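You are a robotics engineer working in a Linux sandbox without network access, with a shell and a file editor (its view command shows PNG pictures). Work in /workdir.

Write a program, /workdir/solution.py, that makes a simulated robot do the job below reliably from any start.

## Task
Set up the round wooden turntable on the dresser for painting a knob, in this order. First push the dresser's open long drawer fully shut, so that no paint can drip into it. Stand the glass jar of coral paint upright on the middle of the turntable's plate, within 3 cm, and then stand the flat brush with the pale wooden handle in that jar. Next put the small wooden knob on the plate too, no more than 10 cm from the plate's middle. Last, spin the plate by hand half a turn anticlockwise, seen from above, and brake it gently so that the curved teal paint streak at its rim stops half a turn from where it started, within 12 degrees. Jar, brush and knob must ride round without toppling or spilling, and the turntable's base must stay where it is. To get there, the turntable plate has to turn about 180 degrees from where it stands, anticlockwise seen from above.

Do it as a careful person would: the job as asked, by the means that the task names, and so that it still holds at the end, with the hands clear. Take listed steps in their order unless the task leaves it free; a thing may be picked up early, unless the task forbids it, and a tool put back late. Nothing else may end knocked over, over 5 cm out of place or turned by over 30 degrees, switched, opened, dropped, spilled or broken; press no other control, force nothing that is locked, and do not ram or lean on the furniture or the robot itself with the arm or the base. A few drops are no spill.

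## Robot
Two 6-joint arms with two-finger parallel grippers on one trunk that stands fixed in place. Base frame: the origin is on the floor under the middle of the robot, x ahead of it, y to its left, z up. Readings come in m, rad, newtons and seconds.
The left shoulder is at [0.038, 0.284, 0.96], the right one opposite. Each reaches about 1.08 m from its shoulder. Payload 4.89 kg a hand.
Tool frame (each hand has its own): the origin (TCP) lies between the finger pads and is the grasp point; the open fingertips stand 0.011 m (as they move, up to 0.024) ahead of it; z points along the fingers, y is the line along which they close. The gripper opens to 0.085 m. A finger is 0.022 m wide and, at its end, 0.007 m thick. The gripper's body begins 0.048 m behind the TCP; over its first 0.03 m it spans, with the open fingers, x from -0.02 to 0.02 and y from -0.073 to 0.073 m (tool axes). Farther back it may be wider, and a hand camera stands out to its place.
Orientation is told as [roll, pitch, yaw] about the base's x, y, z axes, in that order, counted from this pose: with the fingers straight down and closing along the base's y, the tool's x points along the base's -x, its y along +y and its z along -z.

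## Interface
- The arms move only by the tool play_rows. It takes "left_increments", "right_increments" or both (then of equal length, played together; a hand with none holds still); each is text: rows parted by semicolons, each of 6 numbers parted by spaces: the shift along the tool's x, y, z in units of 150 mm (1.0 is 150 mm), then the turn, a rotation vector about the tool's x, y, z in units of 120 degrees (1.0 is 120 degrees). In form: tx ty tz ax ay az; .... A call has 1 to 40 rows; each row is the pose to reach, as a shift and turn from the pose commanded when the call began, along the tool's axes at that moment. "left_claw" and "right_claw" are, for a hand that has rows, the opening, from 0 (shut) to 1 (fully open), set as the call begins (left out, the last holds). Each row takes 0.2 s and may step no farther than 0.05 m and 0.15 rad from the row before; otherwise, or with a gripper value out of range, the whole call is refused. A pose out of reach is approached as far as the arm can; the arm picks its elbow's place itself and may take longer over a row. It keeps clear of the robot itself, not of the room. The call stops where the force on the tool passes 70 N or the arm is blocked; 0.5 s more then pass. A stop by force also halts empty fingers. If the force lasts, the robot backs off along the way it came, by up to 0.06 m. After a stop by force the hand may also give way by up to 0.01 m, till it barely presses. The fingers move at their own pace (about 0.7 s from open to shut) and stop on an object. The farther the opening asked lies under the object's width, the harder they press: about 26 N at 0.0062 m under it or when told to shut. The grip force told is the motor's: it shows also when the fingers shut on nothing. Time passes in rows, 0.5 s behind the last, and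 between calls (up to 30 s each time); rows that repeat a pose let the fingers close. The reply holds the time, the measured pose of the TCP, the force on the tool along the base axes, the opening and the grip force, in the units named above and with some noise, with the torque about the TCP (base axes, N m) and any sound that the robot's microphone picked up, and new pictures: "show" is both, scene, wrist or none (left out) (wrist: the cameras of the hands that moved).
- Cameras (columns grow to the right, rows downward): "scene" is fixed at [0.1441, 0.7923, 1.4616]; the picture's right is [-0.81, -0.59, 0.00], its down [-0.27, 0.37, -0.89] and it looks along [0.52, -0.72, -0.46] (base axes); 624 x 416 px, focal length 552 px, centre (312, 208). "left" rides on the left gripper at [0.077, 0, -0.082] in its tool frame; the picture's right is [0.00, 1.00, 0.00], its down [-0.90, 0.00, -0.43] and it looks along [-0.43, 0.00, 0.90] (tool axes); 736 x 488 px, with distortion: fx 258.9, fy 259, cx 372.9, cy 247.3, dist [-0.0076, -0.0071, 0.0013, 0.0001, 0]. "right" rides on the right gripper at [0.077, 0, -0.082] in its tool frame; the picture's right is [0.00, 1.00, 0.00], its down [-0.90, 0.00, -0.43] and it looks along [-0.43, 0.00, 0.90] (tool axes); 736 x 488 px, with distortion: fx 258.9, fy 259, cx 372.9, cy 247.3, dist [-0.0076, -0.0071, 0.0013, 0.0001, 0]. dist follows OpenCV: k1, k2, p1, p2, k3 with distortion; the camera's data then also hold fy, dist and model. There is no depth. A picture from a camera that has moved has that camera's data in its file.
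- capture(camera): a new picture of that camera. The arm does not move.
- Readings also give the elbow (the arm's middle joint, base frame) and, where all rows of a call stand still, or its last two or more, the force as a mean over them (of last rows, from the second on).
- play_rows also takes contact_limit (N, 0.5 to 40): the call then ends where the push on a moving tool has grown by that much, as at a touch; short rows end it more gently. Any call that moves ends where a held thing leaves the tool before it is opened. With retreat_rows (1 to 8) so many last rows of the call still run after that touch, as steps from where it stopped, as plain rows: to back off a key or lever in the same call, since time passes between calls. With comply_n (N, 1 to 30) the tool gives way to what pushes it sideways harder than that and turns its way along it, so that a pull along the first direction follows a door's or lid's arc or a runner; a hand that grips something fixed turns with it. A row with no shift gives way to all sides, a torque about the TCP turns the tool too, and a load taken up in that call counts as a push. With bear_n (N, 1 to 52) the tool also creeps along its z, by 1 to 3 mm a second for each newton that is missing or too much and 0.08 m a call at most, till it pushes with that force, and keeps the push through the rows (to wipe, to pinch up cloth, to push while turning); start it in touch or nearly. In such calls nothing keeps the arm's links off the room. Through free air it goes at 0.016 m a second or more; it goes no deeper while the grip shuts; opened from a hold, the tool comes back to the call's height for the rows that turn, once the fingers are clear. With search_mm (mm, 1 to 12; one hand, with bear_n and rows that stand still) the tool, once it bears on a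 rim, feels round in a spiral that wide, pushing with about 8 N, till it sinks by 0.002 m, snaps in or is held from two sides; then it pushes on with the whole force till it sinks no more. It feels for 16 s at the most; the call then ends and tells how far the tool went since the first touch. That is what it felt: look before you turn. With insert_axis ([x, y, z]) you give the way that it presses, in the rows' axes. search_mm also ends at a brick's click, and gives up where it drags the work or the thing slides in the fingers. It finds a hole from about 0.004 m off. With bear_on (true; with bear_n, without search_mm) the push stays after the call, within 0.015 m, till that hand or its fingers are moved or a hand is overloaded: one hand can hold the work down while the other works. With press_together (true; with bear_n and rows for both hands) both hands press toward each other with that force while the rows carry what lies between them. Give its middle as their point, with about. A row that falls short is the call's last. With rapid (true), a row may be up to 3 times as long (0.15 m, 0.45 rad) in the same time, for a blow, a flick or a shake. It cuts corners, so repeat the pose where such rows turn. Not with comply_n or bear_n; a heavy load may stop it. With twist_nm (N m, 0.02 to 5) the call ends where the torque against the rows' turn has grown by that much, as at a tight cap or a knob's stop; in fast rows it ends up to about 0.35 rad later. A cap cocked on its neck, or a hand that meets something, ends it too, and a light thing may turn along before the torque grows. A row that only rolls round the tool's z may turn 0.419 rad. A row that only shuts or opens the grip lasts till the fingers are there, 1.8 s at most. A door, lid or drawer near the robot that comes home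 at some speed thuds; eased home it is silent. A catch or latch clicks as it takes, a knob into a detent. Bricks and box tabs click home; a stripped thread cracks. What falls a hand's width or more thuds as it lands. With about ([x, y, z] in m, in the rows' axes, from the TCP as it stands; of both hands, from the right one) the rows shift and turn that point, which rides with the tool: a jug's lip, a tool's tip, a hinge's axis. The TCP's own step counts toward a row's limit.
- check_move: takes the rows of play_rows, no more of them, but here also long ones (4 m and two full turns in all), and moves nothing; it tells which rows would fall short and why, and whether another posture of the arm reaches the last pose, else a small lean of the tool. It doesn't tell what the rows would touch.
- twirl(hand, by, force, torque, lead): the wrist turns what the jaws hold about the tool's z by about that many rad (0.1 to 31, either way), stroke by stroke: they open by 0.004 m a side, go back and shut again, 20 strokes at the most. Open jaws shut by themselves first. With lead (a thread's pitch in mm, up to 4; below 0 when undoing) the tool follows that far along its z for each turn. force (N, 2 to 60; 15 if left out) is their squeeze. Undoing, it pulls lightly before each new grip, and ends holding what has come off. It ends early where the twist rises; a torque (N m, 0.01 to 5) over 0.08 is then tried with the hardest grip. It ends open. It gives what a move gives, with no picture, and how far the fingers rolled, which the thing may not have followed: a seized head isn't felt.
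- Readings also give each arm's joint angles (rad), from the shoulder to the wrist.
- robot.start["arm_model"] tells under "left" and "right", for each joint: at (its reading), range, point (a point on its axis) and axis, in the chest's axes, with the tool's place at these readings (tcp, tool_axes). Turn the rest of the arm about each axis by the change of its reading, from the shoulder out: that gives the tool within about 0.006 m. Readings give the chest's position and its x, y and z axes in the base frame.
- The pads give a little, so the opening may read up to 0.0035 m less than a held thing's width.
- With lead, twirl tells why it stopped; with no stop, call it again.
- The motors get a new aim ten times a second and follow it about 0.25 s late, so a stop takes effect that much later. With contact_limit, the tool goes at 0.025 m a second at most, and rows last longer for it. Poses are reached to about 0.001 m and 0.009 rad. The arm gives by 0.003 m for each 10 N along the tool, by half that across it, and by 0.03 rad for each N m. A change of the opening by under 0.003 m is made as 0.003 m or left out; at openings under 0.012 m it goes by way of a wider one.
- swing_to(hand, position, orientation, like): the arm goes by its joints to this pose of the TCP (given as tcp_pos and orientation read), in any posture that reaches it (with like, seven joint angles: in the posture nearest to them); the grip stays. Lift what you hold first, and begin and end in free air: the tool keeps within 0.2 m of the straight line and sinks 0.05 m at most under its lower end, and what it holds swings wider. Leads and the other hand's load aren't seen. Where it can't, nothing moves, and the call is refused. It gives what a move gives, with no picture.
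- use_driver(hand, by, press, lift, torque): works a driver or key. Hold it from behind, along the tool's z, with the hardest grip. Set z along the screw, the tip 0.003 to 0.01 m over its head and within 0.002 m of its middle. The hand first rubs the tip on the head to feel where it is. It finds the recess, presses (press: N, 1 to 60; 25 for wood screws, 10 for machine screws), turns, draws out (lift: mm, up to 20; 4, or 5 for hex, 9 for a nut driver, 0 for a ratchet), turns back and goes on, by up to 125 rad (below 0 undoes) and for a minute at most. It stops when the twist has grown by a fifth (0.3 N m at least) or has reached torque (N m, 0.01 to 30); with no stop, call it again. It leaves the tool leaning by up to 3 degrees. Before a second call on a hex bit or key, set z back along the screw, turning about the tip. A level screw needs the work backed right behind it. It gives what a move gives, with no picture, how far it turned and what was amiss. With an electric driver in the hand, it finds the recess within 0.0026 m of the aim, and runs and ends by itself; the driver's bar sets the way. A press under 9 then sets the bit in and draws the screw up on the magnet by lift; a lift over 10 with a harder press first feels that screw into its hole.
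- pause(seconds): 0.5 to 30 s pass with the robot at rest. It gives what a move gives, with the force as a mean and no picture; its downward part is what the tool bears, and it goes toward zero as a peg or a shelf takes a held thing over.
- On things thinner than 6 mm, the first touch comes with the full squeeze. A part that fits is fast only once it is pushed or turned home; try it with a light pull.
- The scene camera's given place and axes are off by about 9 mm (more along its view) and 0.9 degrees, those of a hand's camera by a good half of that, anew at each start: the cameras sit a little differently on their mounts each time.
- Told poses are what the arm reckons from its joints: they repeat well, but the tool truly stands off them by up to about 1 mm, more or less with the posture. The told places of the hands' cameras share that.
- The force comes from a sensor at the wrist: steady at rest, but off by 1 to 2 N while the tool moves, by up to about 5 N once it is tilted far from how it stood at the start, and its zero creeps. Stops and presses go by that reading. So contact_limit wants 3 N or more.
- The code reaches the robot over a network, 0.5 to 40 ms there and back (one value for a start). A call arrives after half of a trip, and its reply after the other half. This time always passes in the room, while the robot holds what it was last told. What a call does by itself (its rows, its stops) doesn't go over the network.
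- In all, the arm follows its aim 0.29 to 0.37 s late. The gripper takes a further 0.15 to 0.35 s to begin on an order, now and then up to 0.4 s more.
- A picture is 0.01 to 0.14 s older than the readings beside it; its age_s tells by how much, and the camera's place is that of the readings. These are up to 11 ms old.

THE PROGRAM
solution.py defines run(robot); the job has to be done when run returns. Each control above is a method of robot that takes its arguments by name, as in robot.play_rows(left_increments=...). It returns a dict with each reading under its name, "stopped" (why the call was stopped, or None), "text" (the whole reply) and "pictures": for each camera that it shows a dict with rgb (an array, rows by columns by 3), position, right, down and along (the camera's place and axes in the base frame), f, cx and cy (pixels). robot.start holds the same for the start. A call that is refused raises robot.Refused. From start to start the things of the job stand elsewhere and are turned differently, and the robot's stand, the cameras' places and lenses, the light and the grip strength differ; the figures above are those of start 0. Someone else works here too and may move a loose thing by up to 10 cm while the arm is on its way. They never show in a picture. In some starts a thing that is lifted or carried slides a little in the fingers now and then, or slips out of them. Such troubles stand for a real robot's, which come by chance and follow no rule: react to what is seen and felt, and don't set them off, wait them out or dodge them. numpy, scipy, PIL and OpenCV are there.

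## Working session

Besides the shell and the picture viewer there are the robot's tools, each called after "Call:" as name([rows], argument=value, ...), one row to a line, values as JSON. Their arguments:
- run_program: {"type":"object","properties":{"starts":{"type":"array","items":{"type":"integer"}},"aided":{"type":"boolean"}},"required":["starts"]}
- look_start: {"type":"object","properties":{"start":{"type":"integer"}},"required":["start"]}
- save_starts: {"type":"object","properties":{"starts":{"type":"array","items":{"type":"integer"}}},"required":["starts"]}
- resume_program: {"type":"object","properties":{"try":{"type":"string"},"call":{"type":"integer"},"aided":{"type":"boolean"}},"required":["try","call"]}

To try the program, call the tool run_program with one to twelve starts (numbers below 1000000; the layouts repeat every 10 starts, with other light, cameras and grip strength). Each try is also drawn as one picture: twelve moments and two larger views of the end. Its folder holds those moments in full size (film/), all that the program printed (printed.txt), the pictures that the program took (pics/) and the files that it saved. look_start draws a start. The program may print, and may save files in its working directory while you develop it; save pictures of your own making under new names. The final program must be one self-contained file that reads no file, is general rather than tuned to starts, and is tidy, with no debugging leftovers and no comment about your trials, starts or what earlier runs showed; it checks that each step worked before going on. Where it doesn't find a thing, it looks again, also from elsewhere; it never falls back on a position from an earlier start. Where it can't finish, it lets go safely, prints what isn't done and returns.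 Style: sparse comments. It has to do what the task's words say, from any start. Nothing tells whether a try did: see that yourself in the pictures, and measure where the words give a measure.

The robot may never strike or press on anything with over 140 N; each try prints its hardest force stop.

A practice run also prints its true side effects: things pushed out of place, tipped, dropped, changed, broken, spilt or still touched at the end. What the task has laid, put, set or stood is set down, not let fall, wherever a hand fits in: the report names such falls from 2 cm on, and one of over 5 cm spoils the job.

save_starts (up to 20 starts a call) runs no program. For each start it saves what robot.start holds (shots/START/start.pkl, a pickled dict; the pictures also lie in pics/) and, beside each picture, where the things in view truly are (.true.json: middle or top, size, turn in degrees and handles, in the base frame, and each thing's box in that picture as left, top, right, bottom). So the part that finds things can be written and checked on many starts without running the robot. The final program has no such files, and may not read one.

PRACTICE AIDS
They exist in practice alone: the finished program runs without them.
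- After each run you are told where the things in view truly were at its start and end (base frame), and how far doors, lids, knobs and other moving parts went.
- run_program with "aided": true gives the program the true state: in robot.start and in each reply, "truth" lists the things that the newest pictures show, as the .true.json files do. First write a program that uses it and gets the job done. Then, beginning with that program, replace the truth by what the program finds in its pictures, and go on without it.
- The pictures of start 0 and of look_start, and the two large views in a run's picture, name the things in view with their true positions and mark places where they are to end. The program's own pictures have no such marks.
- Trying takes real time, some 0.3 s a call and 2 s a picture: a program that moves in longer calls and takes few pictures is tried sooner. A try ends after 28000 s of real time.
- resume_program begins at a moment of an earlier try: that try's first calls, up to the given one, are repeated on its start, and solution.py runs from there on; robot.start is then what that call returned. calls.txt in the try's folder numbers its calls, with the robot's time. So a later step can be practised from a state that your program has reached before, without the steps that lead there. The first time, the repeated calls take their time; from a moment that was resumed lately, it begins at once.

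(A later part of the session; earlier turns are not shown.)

```bash
cd /workdir/dev && sed -n 290,365p p6_job.py; cat build.py; cat t13.py; cat t16.py
```

```text
            return

        def on_plate(hand):
            near = bearing(hand.arm.base - scene.plate)
            ring = [(abs(a) / 120, scene.plate + 0.078 * heading(near + deg(a))) for a in range(-120, 121, 30)]
            return ring if name == "knob" else [(0, scene.plate)]

        yield lambda hand, place, grip: round_places(name, hand, place, grip, on_plate(hand))
        places = [pose(p=p) for p in scene.top.grid(0.05).points(scene.top.z).reshape(-1, 3)]
        free = [T[:3, 3] for T in scene.free_places(name, places, 0.07)]
        spots = [(0, p) for p in sorted(free, key=lambda p: np.linalg.norm(p - scene.plate + 0.1 * X))[:6]]
        yield lambda hand, place, grip: round_places(name, hand, place, grip, spots)
        if name == "knob":
            tilt = KNOB_TIPPED if scene.places[name][2, 2] > 0 else deg(92)
            yield lambda hand, place, grip: [(cost + 2 * (1 + T[0, 2]), T) for cost, T in
                                             round_places(name, hand, place, grip, spots, tilt)]

    def onward(self, name, place, hand, grip, targets, limit=math.inf):
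        """The cheapest plan for the thing once it is gripped, or None where each costs more than limit."""
        scene, solids, held = self.scene, self.solids(hand, name), inverse(place) @ grip.pose
        empty = Planner(hand, solids, grip.opening)
        loaded = Planner(hand, solids, grip.width, carried(inverse(held), BALLS[name]))
        options, first, under = [], hand.arm.solve(grip.pose, hand.arm.rest), scene.support(name, place)
        for extra, goal in targets(hand, place, grip):
            last = hand.reach(goal @ held) if grip.cost + extra < limit else None
            if last is not None:
                room = empty.room(goal @ held, scene.support(name, goal), last)
                options.append((grip.cost + extra + tightness(room) + 0.15 * np.abs(last - first).max(), goal))
        best = None
        for cost, goal in sorted(options, key=lambda o: o[0])[:8]:
            if cost >= limit:
                break
            at, down = goal @ held, [T @ held for T in descent(name, goal)]
            if is_standing_brush(name, goal):
                legs, away = None, [at @ pose(p=(0, 0, -0.05)), shifted(at @ pose(p=(0, 0, -0.1)), Z * 0.03)]
            else:
                legs = next((p for p in level_paths(grip.pose, at) if loaded.clears(sum(p, []), under)), None)
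                away = approach(grip._replace(pose=at))[1::-1]
            if legs is None and name != "jar":
                ups = lifts(grip.pose, scene.outward(name, place))
                lift = next((p for p in ups if loaded.clears([grip.pose, *p], under, 0)), None)
                way = lift and loaded.route(lift[-1], down[0])
                legs = way and [lift, way]
            cost += scene.exposure([T @ inverse(held) for T in sum(legs, [grip.pose])]) if legs else math.inf
            if cost < limit and empty.line([*down, at, *away], scene.support(name, goal), 0.002) >= 0.002:
                best, limit = Plan(cost, hand, grip, goal, legs, away), cost - 0.1
        return best

    def complete(self, name, hand, grip, targets, limit=math.inf):
        """The cheapest plan that begins with this grip and costs less than limit, or None."""
        place = self.scene.places[name]
        empty, under = Planner(hand, self.solids(hand, name), grip.opening), self.scene.support(name, place)
        cost = grip.cost + tightness(empty.room(grip.pose, under))
        if cost >= limit or empty.line(approach(grip), under, 0.002) < 0.002:
            return None
        return self.onward(name, place, hand, grip._replace(cost=cost), targets, limit)

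    def plan(self, name, targets):
        """The cheapest plan; grips like those tried before cost more."""
        repeats = lambda G: sum(np.all(np.less(gap(G, T), (0.012, 0.25))) for T in self.tried)
        grips = [(hand, grip._replace(cost=grip.cost + 0.4 * repeats(grip.pose)))
                 for hand in self.hands for grip in GRIPS[name](hand, self.scene.places[name])]
        best = None
        for hand, grip in sorted(grips, key=lambda g: g[1].cost):
            limit = best.cost - 0.1 if best else math.inf
            if grip.cost < limit and hand.reach(grip.pose) is not None:
                best = self.complete(name, hand, grip, targets, limit) or best
        return best

    def plan_nudge(self):
        """A hand and its path for pushing the brush to where it is easier to grip, or None."""
        scene, options = self.scene, []
        planners = [Planner(hand, self.solids(hand, "brush"), 0.047) for hand in self.hands]
        for contact, way, slide in brush_pushes(scene.places["brush"]):
            now, *later = scene.clearances("brush", slide)
            if np.all(later > np.minimum(now - 0.002, 0.01)):
import glob,sys,re
src=''.join(open(f).read() for f in sorted(glob.glob('/workdir/dev/p[1-9]_*.py')))
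if 'final' in sys.argv:
    src=''.join(l for l in src.splitlines(True) if not re.match(r'\s*if DEBUG',l))
    assert 'DEBUG' not in src and 'LOG' not in src
else:
    src+=open('/workdir/dev/x_debug.py').read()
    for a in sys.argv[1:]: src+=open(a).read()
compile(src,'s','exec')
open('/workdir/solution.py','w').write(src); print(len(src.splitlines()),'lines')
# where does the load travel? min inset over the top, height, rows
from t_mc import *
def stats(j,name,p):
    S=j.scene; held=inverse(S.places[name])@p.grip.pose; at=p.grip.pose; Ts=[]
    for leg in p.legs:
        Ts+=resample([at,*leg],0.018,0.063,True); at=leg[-1]
    c=np.array([spot_under(name,T@inverse(held)) for T in Ts]); mid=np.array([(T@inverse(held))[:3,3] for T in Ts])
    return S.top.inset(mid).min(), mid[:,2].max()-S.top.z, len(Ts), S.top.inset(mid[-1:])[0]
def one(a):
    name,seed,mode=a
    if isinstance(seed,str):
        j,V,L=load(seed); S=j.scene; S.places=dict(L[12]['places']); S.places['jar']=pose(p=S.plate)
        for h in j.hands: h.aim=h.home
    else: j=world(*a)
    S=j.scene; t=time.time(); T=S.places[name]
    s='%s tx %.2f rel %s yaw %d: '%(seed,S.plate[0],(T[:2,3]-S.plate[:2]).round(2),math.degrees(bearing(T[:3,0 if name=='brush' else 2])))
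    out=[]; worst=1; rows=0
    for k in range(5):
        for n,targets in enumerate(j.targets(name)):
            p=j.plan(name,targets)
            if p: break
        q=name=='brush' and (not p or p.cost>4.5) and j.plan_nudge()
        if q:
            way=q[1][2][:3,3]-q[1][1][:3,3]; way-=.01*unit(way); c=apply(q[1][1],Z*tip_ahead(0))+.022*unit(way)
            S.places[name]=min(brush_pushes(S.places[name]),key=lambda o:np.linalg.norm(o[1]-way)+np.linalg.norm((o[0]-c)[:2]))[2][-1]
            out.append('nudge'); continue
        if not p: out.append('NONE'); break
        st=stats(j,name,p); worst=min(worst,st[0]); rows+=st[2]
        out.append('[%s %s %.1f inset %.3f high %.2f rows %d]'%(['direct','aside','lying'][n],p.hand.name[0],p.cost,*st[:3]))
        if n==0: break
        S.places[name]=p.place if n<2 else knob_pose(spot_under(name,p.place),bearing(p.place[:3,2]),KNOB_TIPPED)
    else: out.append('LOOP')
    return worst,rows,s+' '.join(out)+' %.0fs'%(time.time()-t)
if __name__=='__main__':
    name=sys.argv[1]; seeds=eval(sys.argv[2]); mode=sys.argv[3] if len(sys.argv)>3 else ''
    with mp.Pool(2) as P: R=P.map(one,[(name,s,mode) for s in seeds],1)
    for w,rows,r in R:
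        if 'all' in mode or 'NONE' in r or 'LOOP' in r or w<.05 or rows>150: print(r)
    W=np.array([r[0] for r in R]); N=np.array([r[1] for r in R])
    print(name,mode,len(R),'direct',sum(': [direct' in r[2] for r in R),'nudge',sum('nudge' in r[2] for r in R),'none',sum('NONE' in r[2] or 'LOOP' in r[2] for r in R),'inset<0',(W<0).sum(),'<.05',(W<.05).sum(),'<.08',(W<.08).sum(),'rows mean %.0f max %d'%(N.mean(),N.max()))
from t15 import *
def go(run):
    j=scene_from(run); S=j.scene; out=[]; t=time.time()
    for k in range(4):
        for n,targets in enumerate(j.targets('brush')):
            p=j.plan('brush',targets)
            if p: break
        if not p: out.append('NONE'); break
        held=inverse(S.places['brush'])@p.grip.pose
        out.append('[%d %s cost %.2f grip %.2f x %.3f -> %s yaw %d inset %.3f high %.2f rows %d]'%(n,p.hand.name,p.cost,p.grip.cost,held[0,3],p.place[:2,3].round(2),math.degrees(bearing(p.place[:3,0])),*stats(j,'brush',p)[:3]))
        if n==0: break
        S.places['brush']=p.place
    return run+' '+' '.join(out)+' %.0fs'%(time.time()-t)
if __name__=='__main__':
    with mp.Pool(2) as P: print('\n'.join(P.map(go,['018_start5765','017_start135'])))
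```

```bash
cd /workdir/dev && cat p3_see.py
```

```text
# ---------------------------------------------------------------- finding things

PLATE_RADIUS, PLATE_RISE, PLATE_THICK = 0.150, 0.036, 0.016
JAR_RADIUS, JAR_HEIGHT, JAR_FLOOR = 0.042, 0.085, 0.007
KNOB_TIPPED = deg(72)
BRUSH_HALF, BRUSH_THICK = 0.107, 0.016


def round_shape(*levels, count=24):
    return np.array([r * heading(a) + [0, 0, z] for r, z in levels
                     for a in np.arange(count) * 2 * math.pi / count])


def flat_shape(*stations):
    """Stations along x, each with its half width and half thickness."""
    return np.array([(x, w * c, t * s) for x, w, t in stations
                     for c, s in ((1, .3), (.7, 1), (-.7, 1), (-1, .3), (-1, -.3), (-.7, -1), (.7, -1), (1, -.3))])


# Convex parts with their colours. Jar and knob have their origin at the foot, the brush in its
# middle with x toward the bristles.
PLATE = [(round_shape((PLATE_RADIUS, -PLATE_THICK), (PLATE_RADIUS - 0.001, 0), count=60), "tan")]
JAR = [(round_shape((0.0355, 0), (0.040, 0.007), (0.0405, JAR_HEIGHT - 0.001), count=36), "coral")]
KNOB = [(round_shape((0.007, 0.012), (0.0168, 0.0205), (0.0168, 0.022), (0.0143, 0.0272), (0.006, 0.0297)), "tan"),
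        (round_shape((0.010, 0), (0.010, 0.002), (0.0065, 0.007), count=16), "tan")]
BRUSH = [(flat_shape((-0.107, .004, .003), (-0.097, .010, .005), (-0.055, .013, .007), (-0.008, .0105, .006)), "tan"),
         (flat_shape((-0.007, .0105, .006), (0.019, .017, .007)), "tan"),
         (flat_shape((0.021, .018, .007), (0.061, .018, .007)), "drab"),
         (flat_shape((0.063, .018, .006), (0.105, .0205, .005)), "drab")]
SHAPES = {"jar": JAR, "knob": KNOB, "brush": BRUSH}
POINTS = {name: np.vstack([points for points, _ in shape]) for name, shape in SHAPES.items()}
# The knob stands, stands on its head or lies on its side: yaw and tilt of its axis.
KNOB_ATTITUDES = [(0, 0), (0, math.pi), *((deg(a), KNOB_TIPPED) for a in range(0, 360, 30))]


def resting(name, R, spot):
    """Pose with rotation R in which a thing rests with its middle over the spot."""
    points = POINTS[name]
    middle = R[:, 2] * (points[:, 2].min() + points[:, 2].max()) / 2
    return pose(R, spot - (*middle[:2], (points @ R[2]).min()))


def spot_under(name, T):
    points = POINTS[name]
    middle = apply(T, Z * (points[:, 2].min() + points[:, 2].max()) / 2)
    return np.array([*middle[:2], apply(T, points)[:, 2].min()])


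def ramp(x, zero, one):
    return np.clip((x - zero) / (one - zero), 0, 1)


def classes(view):
    """How far each pixel belongs to each colour class, from 0 to 1."""
    if view.classes is None:
        rgb = blur(view.rgb, 0.6)
        warm, yellow, light = colours(rgb)
        wood = yellowness(rgb)
        if wood.mean() > 0.01:
            warm = warm - np.clip(np.median(warm[wood]) - 0.25, -0.1, 0.1)
        light = light - (np.median(light[wood]) if wood.mean() > 0.01 else np.percentile(light, 75))
        lit, top = ramp(light, -1.0, -0.65), ramp(yellow, 0.50, 0.74)
        red = ramp(warm - 0.35 * yellow, 0.17, 0.30)
        coral = red * ramp(light, -1.5, -1.1)
        view.classes = {
            "yellow": top * (1 - red),
            "coral": cv2.morphologyEx(coral, cv2.MORPH_CLOSE, np.ones((5, 5))),
            "tan": (1 - top) * ramp(yellow, 0.08, 0.18) * ramp(warm, 0.0, 0.08) * (1 - red) * lit,
            "grey": ramp(yellow, 0.35, 0.15) * ramp(warm, 0.18, 0.08) * lit,
            "dark": ramp(light, -0.45, -0.8) * (1 - top),
            "shade": ramp(light, -0.35, -0.7),
            "teal": ramp(warm, -0.1, -0.4) * ramp(light, -1.5, -1.1),
        }
        view.classes["drab"] = np.minimum(view.classes["grey"] + view.classes["dark"], 1 - view.classes["teal"])
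    return view.classes


def unhidden(view, covers):
    """Mask of the pixels behind neither the gripper nor one of the given point sets."""
    mask = view.clear.astype(np.uint8)
    for points in covers:
        cv2.fillConvexPoly(mask, view.hull(apply(inverse(view.place), points)), 0)
    return cv2.erode(mask, np.ones((3, 3))).astype(np.float32)


def layers(views, points, images, covers=()):
    """Each picture's values at the points, and their weights. Surfaces seen at a low angle look pale and count less."""
    values, weights = [], []
    for v, image in zip(views, images):
        both, seen = v.sample(points, np.dstack([image, unhidden(v, covers)]).astype(np.float32))
        away = v.eye - points
        values.append(both[..., 0])
        weights.append(both[..., 1] * seen * ramp(away[..., 2] / np.linalg.norm(away, axis=-1), 0.3, 0.55))
    return np.array(values), np.array(weights, np.float32)


def chart(views, points, colour, covers=()):
    """A colour's evidence (-1 to 1) at the points, and how many pictures see each."""
    values, weights = layers(views, points, [2 * classes(v)[colour] - 1 for v in views], covers)
    return (values * weights).sum(0) / np.maximum(weights.sum(0), 0.4), weights.sum(0)


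def ring_mean(image, cell, inner, outer):
    n = int(outer / cell) + 1
    r = np.hypot(*np.mgrid[-n:n + 1, -n:n + 1]) * cell
    kernel = ((r >= inner) & (r <= outer)).astype(np.float32)
    return cv2.filter2D(image, -1, kernel / kernel.sum(), borderType=cv2.BORDER_CONSTANT)


def best_cell(grid, score):
    at = np.unravel_index(np.argmax(score), score.shape)
    return grid.place(at), score[at]


class Silhouette:
    """Scores poses of a shape by the colour evidence that its outline encloses in some pictures."""

    def __init__(self, shape, views, covers=()):
        self.shape, self.sums = shape, []
        for v in views:
            known = unhidden(v, covers)
            sums = {}
            for colour in {c for _, c in shape}:
                both = np.dstack([(2 * classes(v)[colour] - 1) * known, known])
                sums[colour] = np.cumsum(np.pad(both, ((1, 1), (1, 1), (0, 0))), 1)
            self.sums.append((v, sums))

    def enclosed(self, T, pictures=None):
        """For each part the sums of evidence, of pixels in sight and of all pixels (Green's theorem)."""
        total = np.zeros((len(self.shape), 3))
        for view, sums in pictures or self.sums:
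            for part, (points, colour) in zip(total, self.shape):
                a = cv2.convexHull(view.project(apply(T, points)).astype(np.float32))[:, 0]
                if a.min() < -999:
                    part[2] += 1000
                    continue
                edge = np.roll(a, -1, 0) - a
                n = int(np.clip(np.abs(edge[:, 1]).max() / 2, 2, 30))
                at = a[:, None] + edge[:, None] * ((np.arange(n) + 0.5) / n)[:, None]
                values = cv2.remap(sums[colour], (at + (0.5, 1)).astype(np.float32), None, cv2.INTER_LINEAR,
                                   borderMode=cv2.BORDER_REPLICATE)
                part += edge[:, 1] @ np.dstack([values, at[..., 0]]).mean(1)
        return total

    def fit(self, place, steps, rounds=5):
        """Pattern search over the arguments of place. Gives the pose, and for each part its mean
        evidence and its share in sight."""
        steps, x = np.array(steps, float), np.zeros(len(steps))
        moves = np.eye(len(x))
        moves = [*moves, *(a + s * b for a, b in itertools.combinations(moves, 2) for s in (1, -1))]
        shares = [s[1] / max(s[2], 1) for s in (self.enclosed(place(*x), [p]).sum(0) for p in self.sums)]
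        pictures = [p for p, share in zip(self.sums, shares) if share >= 0.8 * max(shares)]
        best = self.enclosed(place(*x), pictures)
        for _ in range(rounds):
            for _ in range(12):
                before = best
                for move in (s * m * steps for m in moves for s in (1, -1)):
                    trial = self.enclosed(place(*(x + move)), pictures)
                    if trial[:, 0].sum() > best[:, 0].sum():
                        x, best = x + move, trial
                if best is before:
                    break
            steps /= 2
        return place(*x), best[:, 0] / np.maximum(best[:, 1], 1), best[:, 1] / np.maximum(best[:, 2], 1)


class Outline(Silhouette):
    """Scores poses of a shape by the steps in brightness that run along its outline."""

    def __init__(self, shape, views, covers, near):
        self.shape, self.sums = shape, []
        for v in views:
            sigma = max(1.0, 0.0007 * v.f[0] / np.linalg.norm(v.eye - near))
            down, right = np.gradient(blur(colours(v.rgb)[2] + 0.2 * classes(v)["tan"], sigma) * sigma)
            self.sums.append((v, np.dstack([right, down, unhidden(v, covers)]).astype(np.float32)))

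    def enclosed(self, T, pictures=None):
        total = np.zeros((len(self.shape), 3))
        for view, slopes in pictures or self.sums:
            hulls = [cv2.convexHull(view.project(apply(T, p)).astype(np.float32))[:, 0] for p, _ in self.shape]
            if min(a.min() for a in hulls) < -999:
                total[:, 2] += 1000
                continue
            depths = [np.linalg.norm(apply(T, p.mean(0)) - view.eye) for p, _ in self.shape]
            for part, a, depth in zip(total, hulls, depths):
                nearer = [b for b, d in zip(hulls, depths) if d < depth]
                edge = np.roll(a, -1, 0) - a
                at, length = a + edge / 2, np.linalg.norm(edge, axis=1)
                right, down, known = cv2.remap(slopes, at[None], None, cv2.INTER_LINEAR)[0].T
                across = np.abs(right * edge[:, 1] - down * edge[:, 0])
                along = np.abs(right * edge[:, 0] + down * edge[:, 1])
                bare = np.array([all(cv2.pointPolygonTest(b, p, False) < 0 for b in nearer) for p in at.tolist()])
                fits = (across - along) / (np.hypot(right, down) + 0.008) - 0.2 * length
                part += (bare * known @ fits, bare * known @ length, bare @ length)
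        return total


class Top:
    """The dresser's top: frame has its origin at the middle of the front edge, x toward the wall."""

    def __init__(self, frame, depth, width):
        self.frame, self.depth, self.width = frame, depth, width
        self.z = frame[2, 3]
        self.middle = apply(frame, [depth / 2, 0, 0])

    def inset(self, points):
        """How far points lie within the top's edges."""
        p = (np.asarray(points)[..., :2] - self.frame[:2, 3]) @ self.frame[:2, :2]
        return np.minimum(np.minimum(p[..., 0], self.depth - p[..., 0]), self.width / 2 - np.abs(p[..., 1]))

    def grid(self, cell):
        return Grid(self.middle, np.abs(self.frame[:2, :2]) @ [self.depth / 2, self.width / 2] + 0.03, cell)


def find_top(views, z):
    """The top is the rectangle that is yellow in every picture, but for the things on it."""
    grid = Grid((0.85, 0), (0.5, 0.8), 0.003)
    values, weights = layers(views, grid.points(z), [classes(v)["yellow"] for v in views])
    agreed = blur(np.where(weights > 0.8, values, 1).min(0) * (weights.max(0) > 0.8), 0.7)
    labels, _ = ndimage.label(ndimage.binary_opening(agreed > 0.5, np.ones((5, 5))))
    xy = grid.xy[np.isin(labels, np.flatnonzero(np.bincount(labels.ravel())[1:] > 1000) + 1)]
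    if len(xy) < 10000:
        return None

    def edge(ends):
        crowds = (np.abs(ends[:, None] - ends) < 0.003)
        crowd = crowds[np.argmax(crowds.sum(1))]
        return ends[crowd].mean(), crowd.sum()

    def sides(angle):
        p, out = xy @ turn(Z, angle)[:2, :2], []
        for axis in (0, 1):
            bands = np.round(p[:, 1 - axis] / 0.012).astype(int)
            bands, index = bands - bands.min() + 1, np.unique(bands - bands.min() + 1)
            out += [edge(np.array(end(p[:, axis], bands, index))) for end in (ndimage.minimum, ndimage.maximum)]
        return np.array(out)

    angle = max(np.radians(np.arange(-12, 12.1, 1)), key=lambda a: sides(a)[:, 1].sum())
    angles = angle + np.radians(np.arange(-1, 1.1, 0.2))
    support = np.array([sides(a)[:, 1].sum() for a in angles])
    angle = angles[support > 0.95 * support.max()].mean()
    front, back, right, left = sides(angle)[:, 0] + (-0.001, 0.002, -0.002, 0.002)
    R = turn(Z, angle)
    return Top(pose(R, R @ [front, (left + right) / 2, z]), back - front, left - right)


def find_drawer(views, top):
    """Upper inner edge of an open drawer's front, as (x, z) in the top's frame, or None."""
    xs, zs, ys = np.arange(-0.36, 0.06, 0.004), np.arange(-0.60, -0.08, 0.005), np.linspace(-0.3, 0.3, 21)
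    x, z, y = np.meshgrid(xs, zs, ys, indexing="ij")
    points = apply(top.frame, np.stack([x, y, z], -1)).reshape(len(xs), -1, 3)
    total, count = 0, 0
    for v in views:
        values, seen = v.sample(points, np.dstack([classes(v)["yellow"], classes(v)["shade"]]))
        values, seen = values.reshape(x.shape + (2,)), seen.reshape(x.shape)
        mean = (values * seen[..., None]).sum(2) / np.maximum(seen.sum(2), 1)[..., None]
        contrast = mean[..., 0] * (1 - mean[..., 1]) - mean[..., 1]
        step = (sum(np.roll(contrast, k, 0) - np.roll(contrast, -k, 0) for k in (1, 2)) / 4).clip(0)
        step *= (seen.mean(2) > 0.3) & (np.roll(mean[..., 1], -2, 0) > 0.4)
        step[:2] = step[-2:] = 0
        total, count = total + step, count + (step > 0.3)
    i, k = np.unravel_index(np.argmax(total), total.shape)
    return np.array([xs[i], zs[k]]) if count[i, k] >= 2 else None


def find_plate(views, top):
    grid, z = top.grid(0.004), top.z + PLATE_RISE
    xy, _ = best_cell(grid, ring_mean(chart(views, grid.points(z), "tan")[0], grid.cell, 0.09, PLATE_RADIUS))
    T, quality, share = Silhouette(PLATE, views).fit(lambda x, y: pose(p=[*(xy + (x, y)), z]), (0.004, 0.004))
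    return T[:3, 3] if quality[0] > 0.5 and share[0] > 0.35 else None


def spot_jar(views, grid, z, allowed, covers):
    """Rough pose of the jar standing at height z within the allowed cells, and a score."""
    levels = [ring_mean(chart(views, grid.points(z + h), "coral", covers)[0], grid.cell, 0, 0.036)
              for h in (0.01, 0.04, 0.07)]
    xy, score = best_cell(grid, np.where(allowed, np.mean(levels, 0), -1))
    return pose(p=[*xy, z]), score


def spot_knob(views, grid, z, allowed, covers):
    head = ring_mean(chart(views, grid.points(z + 0.024), "tan", covers)[0], grid.cell, 0, 0.014)
    wood, count = chart(views, grid.points(z + 0.018), "yellow", covers)
    wood, known = wood * allowed, (count > 0.4) * allowed.astype(np.float32)
    around = ring_mean(wood, grid.cell, 0.025, 0.035) / np.maximum(ring_mean(known, grid.cell, 0.025, 0.035), 0.4)
    xy, score = best_cell(grid, np.where(allowed, np.minimum(head, around) + 0.1 * (head + around), -1))
    return pose(p=[*xy, z]), score - 0.3


def spot_brush(views, grid, z, allowed, covers):
    z += BRUSH_THICK / 2
    parts = {"tan": BRUSH[:2], "grey": BRUSH[2:3], "dark": BRUSH[3:]}
    charts = {c: chart(views, grid.points(z + 0.003), c, covers)[0] for c in parts}
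    n, finds = int(BRUSH_HALF / grid.cell) + 3, []
    for yaw in np.radians(np.arange(0, 360, 5)):
        score = 0
        for colour, evidence in charts.items():
            kernel = np.zeros((2 * n + 1, 2 * n + 1), np.float32)
            for points, _ in parts[colour]:
                corners = (points @ turn(Z, yaw).T)[:, [1, 0]] / grid.cell + n
                cv2.fillConvexPoly(kernel, cv2.convexHull(np.round(corners).astype(np.int32)), 1)
            score = score + cv2.filter2D(evidence, -1, kernel / (3 * kernel.sum()), borderType=cv2.BORDER_CONSTANT)
        xy, score = best_cell(grid, np.where(allowed, score, -1))
        finds.append((pose(turn(Z, yaw), [*xy, z]), score))
    return max(finds, key=lambda f: f[1])


def fit_jar(rough, views, covers):
    """Pose of the jar near its rough pose, or None where it isn't there."""
    T, quality, share = Silhouette(JAR, views, covers).fit(lambda x, y: shifted(rough, (x, y, 0)), (0.003, 0.003))
    if DEBUG: print("   fit jar", quality, share)
    return T if quality[0] > 0.65 and share[0] > 0.5 else None


def propped_brush(middle, yaw, plate):
    """Pose of the brush that lies on the plate, or from its rim down to the top."""
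    along = np.linspace(-BRUSH_HALF, BRUSH_HALF, 109)
    over = along[np.linalg.norm((middle + along[:, None] * heading(yaw) - plate)[:, :2], axis=1) < PLATE_RADIUS]
    rim = min(over, key=abs, default=BRUSH_HALF)
    slope = PLATE_RISE / (rim + math.copysign(BRUSH_HALF, rim)) if abs(rim) > 0.001 else 0.0
    return pose(turn(Z, yaw) @ turn(Y, -math.asin(slope)), [*middle[:2], plate[2] + BRUSH_THICK / 2 - slope * rim])


def fit_brush(rough, views, covers, plate):
    """Pose of the lying brush near its rough pose, or None where it isn't there."""
    def place(x, y, a):
        T = rough @ pose(turn(Z, a), (x, y, 0))
        return propped_brush(T[:3, 3], bearing(T[:3, 0]), plate) if rough[2, 3] > plate[2] - 0.02 else T

    T, quality, share = Silhouette(BRUSH, views, covers).fit(place, (0.003, 0.003, 0.03))
    if DEBUG: print("   fit brush", quality, share)
    # The ferrule mirrors its surroundings, so its colour proves nothing.
    matches = (quality > (0.5, 0.2, -math.inf, 0.3)) | (share < 0.4)
    return T if matches.all() and max(share[0], share[1:].min()) > 0.4 else None


def knob_pose(middle, yaw, tilt):
    """Pose of the knob that rests with its middle over a point, its head tilted toward yaw."""
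    return resting("knob", turn(Z, yaw) @ turn(Y, tilt), middle)


def fit_knob(spots, views, covers, attitudes=KNOB_ATTITUDES):
    """Pose of the knob near one of the spots, in one of the attitudes (yaw and tilt), or None."""
    outline, colour = Outline(KNOB, views, covers, spots[0]), Silhouette(KNOB[:1], views, covers)
    offsets = [np.array([x, y, 0]) for x, y in itertools.product(np.linspace(-0.006, 0.006, 5), repeat=2)]
    support = lambda T: outline.enclosed(T)[:, 0].sum()
    tries = [max(((spot + by, *attitude) for by in offsets), key=lambda t: support(knob_pose(*t)))
             for spot in spots for attitude in attitudes]
    fits = [outline.fit(lambda x, y, a: knob_pose(middle + (x, y, 0), yaw + a * math.sin(tilt), tilt),
                        (0.0015, 0.0015, 0.15), 3)
            for middle, yaw, tilt in sorted(tries, key=lambda t: -support(knob_pose(*t)))[:5]]
    T, quality, share = max(fits, key=lambda f: support(f[0]) * (1.25 if f[0][2, 2] > 0.9 else 1))
    tan, known, _ = colour.enclosed(T)[0]
    if DEBUG: print("   fit knob", quality, share, tan / max(known, 1), [(round(math.degrees(math.acos(f[0][2, 2]))), round(support(f[0]))) for f in fits])
    return T if quality @ (0.75, 0.25) > 0.1 and share[0] > 0.55 and tan > 0.3 * known else None


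def knob_spots_on_plate(views, plate, covers):
    """The knob has the plate's colour and shows only by its shading."""
    grid, reliefs, spots = Grid(plate, PLATE_RADIUS, 0.002), [], []
    for v in views:
        warm, yellow, light = colours(blur(v.rgb, 0.8))
        plain = (np.abs(yellow - 0.35) < 0.25) & (np.abs(warm - 0.25) < 0.2)
        plain = cv2.erode(plain.astype(np.uint8), np.ones((5, 5)))
        reliefs.append(np.minimum(np.abs(light - blur(light, 3)) / 0.04, 1) * plain)
    values, weights = layers(views, grid.points(plate[2] + 0.017), reliefs, covers)
    over_knob = lambda image: ring_mean(image.sum(0), grid.cell, 0, 0.019)
    score = over_knob(values * weights) / np.maximum(over_knob(weights), 0.7)
    score *= grid.distance(plate) < PLATE_RADIUS - 0.005
    for _ in range(4):
        xy, _ = best_cell(grid, score)
        spots.append(np.array([*xy, plate[2]]))
        score *= grid.distance(xy) > 0.015
    return spots


def find_clutter(views, top, covers):
    """Balls that fill what else lies on the top."""
    grid = top.grid(0.004)
    wood, count = chart(views, grid.points(top.z + 0.008), "yellow", covers)
    taken = ndimage.binary_opening((wood < -0.2) & (count > 1.5) & (top.inset(grid.xy) > 0.012), np.ones((3, 3)))
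    labels, _ = ndimage.label(taken)
    taken &= (np.bincount(labels.ravel()) * grid.cell ** 2 > 0.0025)[labels]
    radius = np.minimum(ndimage.distance_transform_edt(ndimage.binary_fill_holes(taken)) * grid.cell, 0.022)
    return np.dstack([grid.points(top.z + 0.012), radius])[::3, ::3][radius[::3, ::3] > 0]


def leaning_brush(jar, azimuth, lean):
    """Pose of the brush with its tip on the jar's floor and its underside on the rim."""
    R = turn(Z, azimuth + math.pi) @ turn(Y, math.pi / 2 - lean)
    out = 0.027 - (JAR_HEIGHT - JAR_FLOOR) * math.tan(lean)
    tip = jar + heading(azimuth) * max(out, -0.028) + Z * (JAR_FLOOR + 0.005 * math.sin(lean))
    return pose(R, tip - BRUSH_HALF * R[:, 0])


def find_brush_in_jar(views, jar, covers):
    """The brush takes on the paint's colour when it is dipped."""
    shape = Silhouette([(BRUSH[0][0], "coral")], views, covers)
    tries = itertools.product(np.radians(np.arange(0, 360, 6)), np.radians(np.arange(6, 42, 4)))
    a, lean = max(tries, key=lambda t: shape.enclosed(leaning_brush(jar, *t))[0, 0])
    T, quality, share = shape.fit(lambda da, dl, x, y: shifted(leaning_brush(jar, a + da, lean + dl), (x, y, 0)),
                                  (0.05, 0.03, 0.002, 0.002), 3)
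    if DEBUG: print("   brush in jar", math.degrees(a), math.degrees(lean), T[:3, 3], quality, share)
    return T if quality[0] > 0.3 and share[0] > 0.3 and is_standing_brush("brush", T) else None


def is_standing_brush(name, place):
    return name == "brush" and place[2, 0] < -0.5


def find_brush_in_hand(tcp, held, views, covers):
    """Pose of the brush, which may have slid and swung between the pads since it was gripped, or None."""
    pads, shape = pose(p=(0, 0, 0.014)), Silhouette(BRUSH, views, covers)
    place = lambda by, a: tcp @ pads @ pose(turn(Y, a)) @ inverse(held @ pads) @ pose(p=by * Z)
    tries = itertools.product((0, -0.008, 0.008), np.radians(np.arange(-60, 61, 4)))
    first = max(tries, key=lambda t: shape.enclosed(place(*t))[:, 0].sum())
    T, quality, share = shape.fit(lambda *by: place(*np.add(first, by)), (0.004, 0.04), 4)
    if DEBUG: print("   in hand", first, quality, share)
    return T if quality[-1] > 0.05 and share[-1] > 0.4 else None


def paint_marks(views, plate, covers=()):
    """The teal marks on the plate by radius and angle, and which of those cells are in sight."""
    radii, angles = np.arange(0.05, 0.146, 0.003), np.radians(np.arange(360))
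    points = plate + radii[:, None, None] * np.array([heading(a) for a in angles])
    values, weights = layers(views, points, [classes(v)["teal"] for v in views], covers)
    weights *= 1 - layers(views, points, [classes(v)["dark"] for v in views])[0]
    return blur((values * weights).sum(0) / np.maximum(weights.sum(0), 0.5), 1.0), (weights.sum(0) > 0.5).astype(float)


def turned_since(before, now):
    """Angle by which the marks have turned, or None where they don't match."""
    (a, seen_a), (b, seen_b) = before, now
    slide = lambda p, q: np.fft.irfft(np.conj(np.fft.rfft(p)) * np.fft.rfft(q)).sum(0)
    score = slide(a, b) / np.sqrt(np.maximum(slide(a * a, seen_b), 0.15 * (a * a).sum() + 1)
                                  * np.maximum(slide(seen_a, b * b), 1))
    best = np.argmax(score)
    if DEBUG: print("   marks", best, score[best], np.roll(score, -best)[15:-15].max())
    return deg(best) if score[best] > 0.6 else None
```

```bash
cd /workdir/dev && cat x_grip.py; cat t_common.py; ls ../runs | tail -30
```

```text
def run(robot):
    job = Job(robot); JOB[:] = [job]
    job.survey(); S = job.scene
    hand = job.hands[1]; other = job.hands[0]
    home = S.places["brush"].copy()
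    tests = [(x, tilt, depth) for depth in (0.0005, 0.002, 0.0035) for x, tilt in
             ((-0.045, 12), (-0.045, 0), (-0.045, 23), (-0.045, 42), (-0.065, -12), (-0.055, -12), (-0.045, -12), (-0.06, -23), (-0.045, -23), (-0.06, -42), (-0.045, -42),
              (-0.02, 12), (-0.02, -12), (-0.02, -33), (-0.02, 33), (0.035, -12), (0.035, 23))]
    for x, tilt, depth in tests:
        try:
            width = 0.036 if x > 0 else 0.025 if x < -0.03 else 0.023
            def make(roll):
                place = S.places["brush"]
                R, point = place[:3, :3] @ tool((0, 0, 0), 0, deg(tilt), roll)[:3, :3], apply(place, x * X)
                return Grip(0, grip_at(point, R, width, point[2] - BRUSH_THICK / 2 + depth), width, width + 0.022, 0.035 * R[:, 2] / R[2, 2])
            P = Planner(hand, job.solids(hand, "brush"), width + 0.022)
            roll = next((r for r in (0, math.pi) if P.line(approach(make(r)), ("top",), 0.003) >= 0.003), None)
            if roll is None:
                continue
            job.clear_for(hand)
            g = make(roll)
            job.travel(hand, approach(g)[0], g.opening)
            hand.look(); t = TRUE[NAMES["brush"]]
            if 20 < t["tilt"] < 160:
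                print("on edge"); return
            S.places["brush"] = pose(turn(Z, deg(t["yaw"])), (*t["centre"][:2], home[2, 3]))
            g = make(roll)
            hand.move(approach(g)[1], step=0.025)
            touched = hand.feel(g.pose, force=5, step=0.004)
            z0, f0 = hand.tcp[2, 3], hand.read("contact_force")[2]
            w = hand.set_fingers(0)
            z1, f1 = hand.tcp[2, 3], hand.read("contact_force")[2]
            st = hand.play(resample([hand.aim, shifted(g.pose, Z * 0.03), shifted(g.pose, Z * 0.012), shifted(g.pose, Z * 0.03)], 0.018, 0.1))
            hand.look(); t = TRUE[NAMES["brush"]]
            print("  G x %.3f tilt %3d depth %.4f roll %d touched %d: w %.4f -> %.4f rise %.1f mm df %.1f true tilt %s z %.3f %s" % (
                x, tilt, depth, roll, touched, w, hand.read("opening"), (z1 - z0) * 1000, f1 - f0, t["tilt"], t["centre"][2], (st or "")[:50]))
            if 20 < t["tilt"] < 160:
                c = S.places["brush"]
                hand.move(shifted(c @ pose(turn(X, deg(28))) @ inverse(c) @ g.pose, Z * 0.022), step=0.02)
                hand.set_fingers(g.opening)
                hand.move(*approach(g)[1::-1], step=0.025)
                continue
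            hand.feel(shifted(g.pose, Z * 0.001), step=0.005)
            hand.set_fingers(g.opening)
            hand.move(*approach(g)[1::-1], step=0.025)
        except Trouble as e:
            print("x", x, "tilt", tilt, e)
import glob,pickle,time,json,sys,types,os
os.chdir('/tmp'); sys.path.insert(0,'/workdir/dev')
for f in sorted(glob.glob('/workdir/dev/p[1-9]_*.py'))+['/workdir/dev/x_debug.py']: exec(compile(open(f).read(),f,'exec'))
print=_print
from mont import mont
def u8(a): return np.clip(a,0,255).astype(np.uint8)
def load(run):
    """job (with top, plate), views, log"""
    d=f'/workdir/runs/{run}'; L=pickle.load(open(d+'/log.pkl','rb')); c=pickle.load(open(d+'/cal.pkl','rb'))
    i=int(run.split('start')[1]); s=pickle.load(open(f'/workdir/shots/{i%10}/start.pkl','rb')); JOB.clear()
    j=Job(types.SimpleNamespace(start=s))
    if isinstance(c,tuple): j.mounts.update(c[0]); j.z=c[1]+0.0007
    else:
        j.mounts.update(c['mounts']); S=j.scene; S.top=Top(*c['top']); S.plate=c['plate']; S.clutter=c['clutter']; S.marks=c['marks']; j.z=S.top.z
    L=[l for l in L if l['hand']!='scene']
    return j,[View(l['hand'],l['pic'],j.mounts,l['opening']) for l in L],L
def show(v):
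    c=classes(v); col={'yellow':(110,110,0),'coral':(255,0,0),'tan':(255,200,200),'grey':(0,160,255),'dark':(120,0,160),'teal':(0,255,0)}
    return u8(sum(c[k][...,None]*np.array(col[k]) for k in col)*(0.4+0.6*v.clear[...,None]))
def truth(i):
    T={}
    for c in ('left','right','scene'):
        for t in json.load(open(f'/workdir/shots/{i%10}/pics/000_{c}.true.json'))['things']: T[t['name']]=t
    return T
def gray(a,lo=-1,hi=1): return u8(np.dstack([(a-lo)/(hi-lo)*255]*3))
def crop(v,c,half,size=300,shapes=(),image=None):
    c=np.array(c); uv=v.project(c); r=half/np.linalg.norm(c-v.eye)*259; k=size/2/r
    M=np.array([[k,0,size/2-uv[0]*k],[0,k,size/2-uv[1]*k]]); im=cv2.warpAffine(u8(v.rgb if image is None else image),M,(size,size),flags=cv2.INTER_CUBIC)
    for T,shape,col in shapes:
        for p,_ in shape:
            h=cv2.convexHull(v.project(apply(T,p)).astype(np.float32))[:,0]@M[:,:2].T+M[:,2]
            cv2.polylines(im,[np.round(h*8).astype(np.int32)],True,col,1,cv2.LINE_AA,3)
    return im
017_start135
017_start136
017_start137
017_start138
017_start139
017_start146
017_start148
018_start5210
018_start5321
018_start5432
018_start5543
018_start5654
018_start5765
018_start5876
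018_start5987
018_start6098
018_start6109
019_start135
019_start201
019_start205
019_start206
019_start211
019_start215
019_start225
019_start5765
020_start7
020_start8
021_start0
021_start19
021_start7
```

```bash
cd /workdir/runs && for r in 021_start0 021_start19 021_start7; do echo == $r; grep -h " G x" $r/trace.txt $r/printed.txt 2>/dev/null | sort -u -k3,3 -k5,5 -k7,7 | cut -c1-150 | awk '{print $3,$5,$7,"r"$9,"t"$11,$13,$15,"rise",$17,"df",$20,"tilt",$23,"z",$25,$26,$27}' | sort -k1,1n -k2,2n | grep -E "0.0005|0.0020"; done
```

```text
== 021_start0
-0.045 23 0.0005 r0 t0: 0.0264 0.0264 rise 0.0 df -0.2 tilt 0 z 0.943  
-0.045 23 0.0020 r0 t0: 0.0261 0.0261 rise -0.1 df -0.4 tilt 0 z 0.942  
-0.045 42 0.0005 r3 t0: 0.0261 0.0261 rise 0.1 df 0.2 tilt 0 z 0.943  
-0.045 42 0.0020 r3 t0: 0.0261 0.0261 rise 0.0 df -0.5 tilt 0 z 0.944  
-0.020 33 0.0005 r3 t0: 0.0228 0.0228 rise 0.2 df 0.1 tilt 0 z 0.942  
-0.020 33 0.0020 r3 t0: 0.0224 0.0224 rise -0.1 df -0.2 tilt 0 z 0.942  
== 021_start19
-0.065 -12 0.0005 r0 t0: 0.0259 0.0259 rise 0.1 df 0.5 tilt 0 z 0.942  
-0.065 -12 0.0020 r0 t0: 0.0259 0.0259 rise 0.0 df 0.1 tilt 0 z 0.943  
-0.060 -23 0.0005 r0 t0: 0.0267 0.0267 rise 0.2 df 0.3 tilt 0 z 0.943  
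-0.060 -23 0.0020 r0 t0: 0.0267 0.0267 rise 0.2 df 0.2 tilt 0 z 0.943  
-0.055 -12 0.0005 r0 t0: 0.0267 0.0265 rise 0.7 df 0.9 tilt 0 z 0.942  
-0.055 -12 0.0020 r0 t0: 0.0259 0.0265 rise 0.1 df 0.5 tilt 3 z 0.941  
-0.045 -23 0.0005 r0 t0: 0.0259 0.0259 rise 0.1 df 0.2 tilt 0 z 0.942  
-0.045 -23 0.0020 r0 t0: 0.0257 0.0257 rise -0.2 df 0.1 tilt 0 z 0.943  
-0.045 -12 0.0005 r0 t0: 0.0265 0.0265 rise 0.4 df 0.6 tilt 0 z 0.942  
-0.045 -12 0.0020 r0 t0: 0.0000 0.0000 rise 11.5 df 22.0 tilt 0 z 0.913 stopped in
-0.045 0 0.0005 r0 t0: 0.0265 0.0265 rise 0.3 df 0.4 tilt 0 z 0.943  
-0.045 0 0.0020 r0 t0: 0.0265 0.0265 rise -0.2 df 0.0 tilt 0 z 0.943  
-0.045 12 0.0005 r0 t0: 0.0265 0.0265 rise 0.0 df 0.2 tilt 0 z 0.943  
-0.045 12 0.0020 r0 t0: 0.0265 0.0265 rise 0.1 df 0.0 tilt 2 z 0.941  
-0.045 23 0.0005 r0 t0: 0.0265 0.0265 rise -0.2 df 0.0 tilt 0 z 0.943  
-0.045 23 0.0020 r0 t0: 0.0259 0.0259 rise 0.1 df 0.0 tilt 0 z 0.943  
-0.045 42 0.0005 r0 t0: 0.0265 0.0265 rise 0.3 df 1.1 tilt 0 z 0.943  
-0.045 42 0.0020 r0 t0: 0.0259 0.0259 rise 0.0 df 0.2 tilt 0 z 0.943  
-0.020 -12 0.0005 r0 t0: 0.0232 0.0232 rise 0.4 df 1.2 tilt 0 z 0.942  
-0.020 -12 0.0020 r0 t0: 0.0200 0.0200 rise 3.3 df 5.6 tilt 2 z 0.939  
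-0.020 12 0.0005 r0 t0: 0.0227 0.0227 rise 0.1 df 0.3 tilt 0 z 0.942  
-0.020 12 0.0020 r0 t0: 0.0227 0.0227 rise 0.0 df 0.4 tilt 0 z 0.942  
-0.020 33 0.0005 r0 t0: 0.0227 0.0227 rise 1.0 df 3.2 tilt 0 z 0.942  
-0.020 33 0.0020 r0 t0: 0.0227 0.0227 rise -0.1 df 0.0 tilt 0 z 0.943  
0.035 -12 0.0005 r0 t0: 0.0389 0.0389 rise 0.1 df -0.5 tilt 0 z 0.943  
0.035 -12 0.0020 r0 t0: 0.0389 0.0389 rise 0.2 df 0.2 tilt 0 z 0.943  
0.035 23 0.0005 r0 t0: 0.0389 0.0389 rise 0.1 df 0.1 tilt 0 z 0.942  
0.035 23 0.0020 r0 t0: 0.0389 0.0389 rise 0.1 df 0.1 tilt 0 z 0.943  
== 021_start7
-0.065 -12 0.0005 r0 t0: 0.0260 0.0264 rise 1.3 df 2.6 tilt 7 z 0.934  
-0.065 -12 0.0020 r0 t0: 0.0264 0.0264 rise -1.0 df 0.0 tilt 177 z 0.940  
-0.060 -23 0.0005 r0 t0: 0.0268 0.0268 rise 1.8 df 2.9 tilt 7 z 0.934  
-0.055 -12 0.0005 r0 t0: 0.0268 0.0268 rise 0.8 df 1.5 tilt 7 z 0.934  
-0.055 -12 0.0020 r0 t0: 0.0264 0.0268 rise 0.4 df 0.6 tilt 173 z 0.936  
-0.045 -23 0.0005 r0 t0: 0.0260 0.0260 rise 0.5 df 3.0 tilt 8 z 0.934  
-0.045 -12 0.0005 r0 t0: 0.0264 0.0264 rise 1.9 df 2.7 tilt 7 z 0.935  
-0.045 -12 0.0020 r0 t0: 0.0204 0.0204 rise 0.4 df 1.5 tilt 139 z 0.947  
-0.045 0 0.0005 r0 t0: 0.0264 0.0264 rise 1.2 df 2.5 tilt 8 z 0.934  
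-0.045 0 0.0020 r0 t0: 0.0264 0.0264 rise -0.3 df -0.1 tilt 180 z 0.942  
-0.045 12 0.0005 r0 t0: 0.0264 0.0264 rise 0.5 df 2.9 tilt 8 z 0.934  
-0.045 12 0.0020 r0 t0: 0.0264 0.0264 rise 0.1 df -0.1 tilt 180 z 0.943  
-0.045 23 0.0005 r0 t0: 0.0264 0.0264 rise 1.2 df 3.3 tilt 8 z 0.934  
-0.045 23 0.0020 r0 t0: 0.0264 0.0264 rise 0.1 df 0.6 tilt 180 z 0.942  
-0.045 42 0.0005 r3 t0: 0.0264 0.0264 rise 1.3 df 3.2 tilt 8 z 0.935  
-0.045 42 0.0020 r3 t0: 0.0260 0.0260 rise 0.0 df -0.1 tilt 180 z 0.942  
-0.020 -12 0.0005 r0 t0: 0.0232 0.0232 rise 0.4 df 0.9 tilt 180 z 0.942  
-0.020 12 0.0005 r0 t0: 0.0228 0.0228 rise 0.3 df 0.5 tilt 180 z 0.943  
-0.020 33 0.0005 r3 t0: 0.0228 0.0228 rise 0.0 df 0.0 tilt 180 z 0.943  
```

```bash
cd /workdir/runs && grep -h -E " G x|on edge" 021_start7/trace.txt | cut -c1-140; echo; grep -h -E " G x|on edge" 020_start7/trace.txt | cut -c1-140;  echo; grep -h -E " G x|on edge" 020_start8/trace.txt | cut -c1-140
```

```text
  G x -0.045 tilt  12 depth 0.0005 roll 0 touched 0: w 0.0264 -> 0.0264 rise 0.5 mm df 2.9 true tilt 8 z 0.934 
  G x -0.045 tilt   0 depth 0.0005 roll 0 touched 0: w 0.0264 -> 0.0264 rise 1.2 mm df 2.5 true tilt 8 z 0.934 
  G x -0.045 tilt  23 depth 0.0005 roll 0 touched 0: w 0.0264 -> 0.0264 rise 1.2 mm df 3.3 true tilt 8 z 0.934 
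  G x -0.045 tilt  42 depth 0.0005 roll 3 touched 0: w 0.0264 -> 0.0264 rise 1.3 mm df 3.2 true tilt 8 z 0.935 
  G x -0.065 tilt -12 depth 0.0005 roll 0 touched 0: w 0.0260 -> 0.0264 rise 1.3 mm df 2.6 true tilt 7 z 0.934 
  G x -0.055 tilt -12 depth 0.0005 roll 0 touched 0: w 0.0268 -> 0.0268 rise 0.8 mm df 1.5 true tilt 7 z 0.934 
  G x -0.045 tilt -12 depth 0.0005 roll 0 touched 0: w 0.0264 -> 0.0264 rise 1.9 mm df 2.7 true tilt 7 z 0.935 
  G x -0.060 tilt -23 depth 0.0005 roll 0 touched 0: w 0.0268 -> 0.0268 rise 1.8 mm df 2.9 true tilt 7 z 0.934 
  G x -0.045 tilt -23 depth 0.0005 roll 0 touched 0: w 0.0260 -> 0.0260 rise 0.5 mm df 3.0 true tilt 8 z 0.934 
  G x -0.020 tilt  12 depth 0.0005 roll 0 touched 0: w 0.0228 -> 0.0228 rise 0.3 mm df 0.5 true tilt 180 z 0.943 
  G x -0.020 tilt -12 depth 0.0005 roll 0 touched 0: w 0.0232 -> 0.0232 rise 0.4 mm df 0.9 true tilt 180 z 0.942 
  G x -0.020 tilt  33 depth 0.0005 roll 3 touched 0: w 0.0228 -> 0.0228 rise 0.0 mm df 0.0 true tilt 180 z 0.943 
  G x -0.045 tilt  12 depth 0.0020 roll 0 touched 0: w 0.0264 -> 0.0264 rise 0.1 mm df -0.1 true tilt 180 z 0.943 
  G x -0.045 tilt   0 depth 0.0020 roll 0 touched 0: w 0.0264 -> 0.0264 rise -0.3 mm df -0.1 true tilt 180 z 0.942 
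  G x -0.045 tilt  23 depth 0.0020 roll 0 touched 0: w 0.0264 -> 0.0264 rise 0.1 mm df 0.6 true tilt 180 z 0.942 
  G x -0.045 tilt  42 depth 0.0020 roll 3 touched 0: w 0.0260 -> 0.0260 rise 0.0 mm df -0.1 true tilt 180 z 0.942 
  G x -0.065 tilt -12 depth 0.0020 roll 0 touched 0: w 0.0264 -> 0.0264 rise -1.0 mm df 0.0 true tilt 177 z 0.940 
  G x -0.055 tilt -12 depth 0.0020 roll 0 touched 0: w 0.0264 -> 0.0268 rise 0.4 mm df 0.6 true tilt 173 z 0.936 
  G x -0.045 tilt -12 depth 0.0020 roll 0 touched 0: w 0.0204 -> 0.0204 rise 0.4 mm df 1.5 true tilt 139 z 0.947 
```

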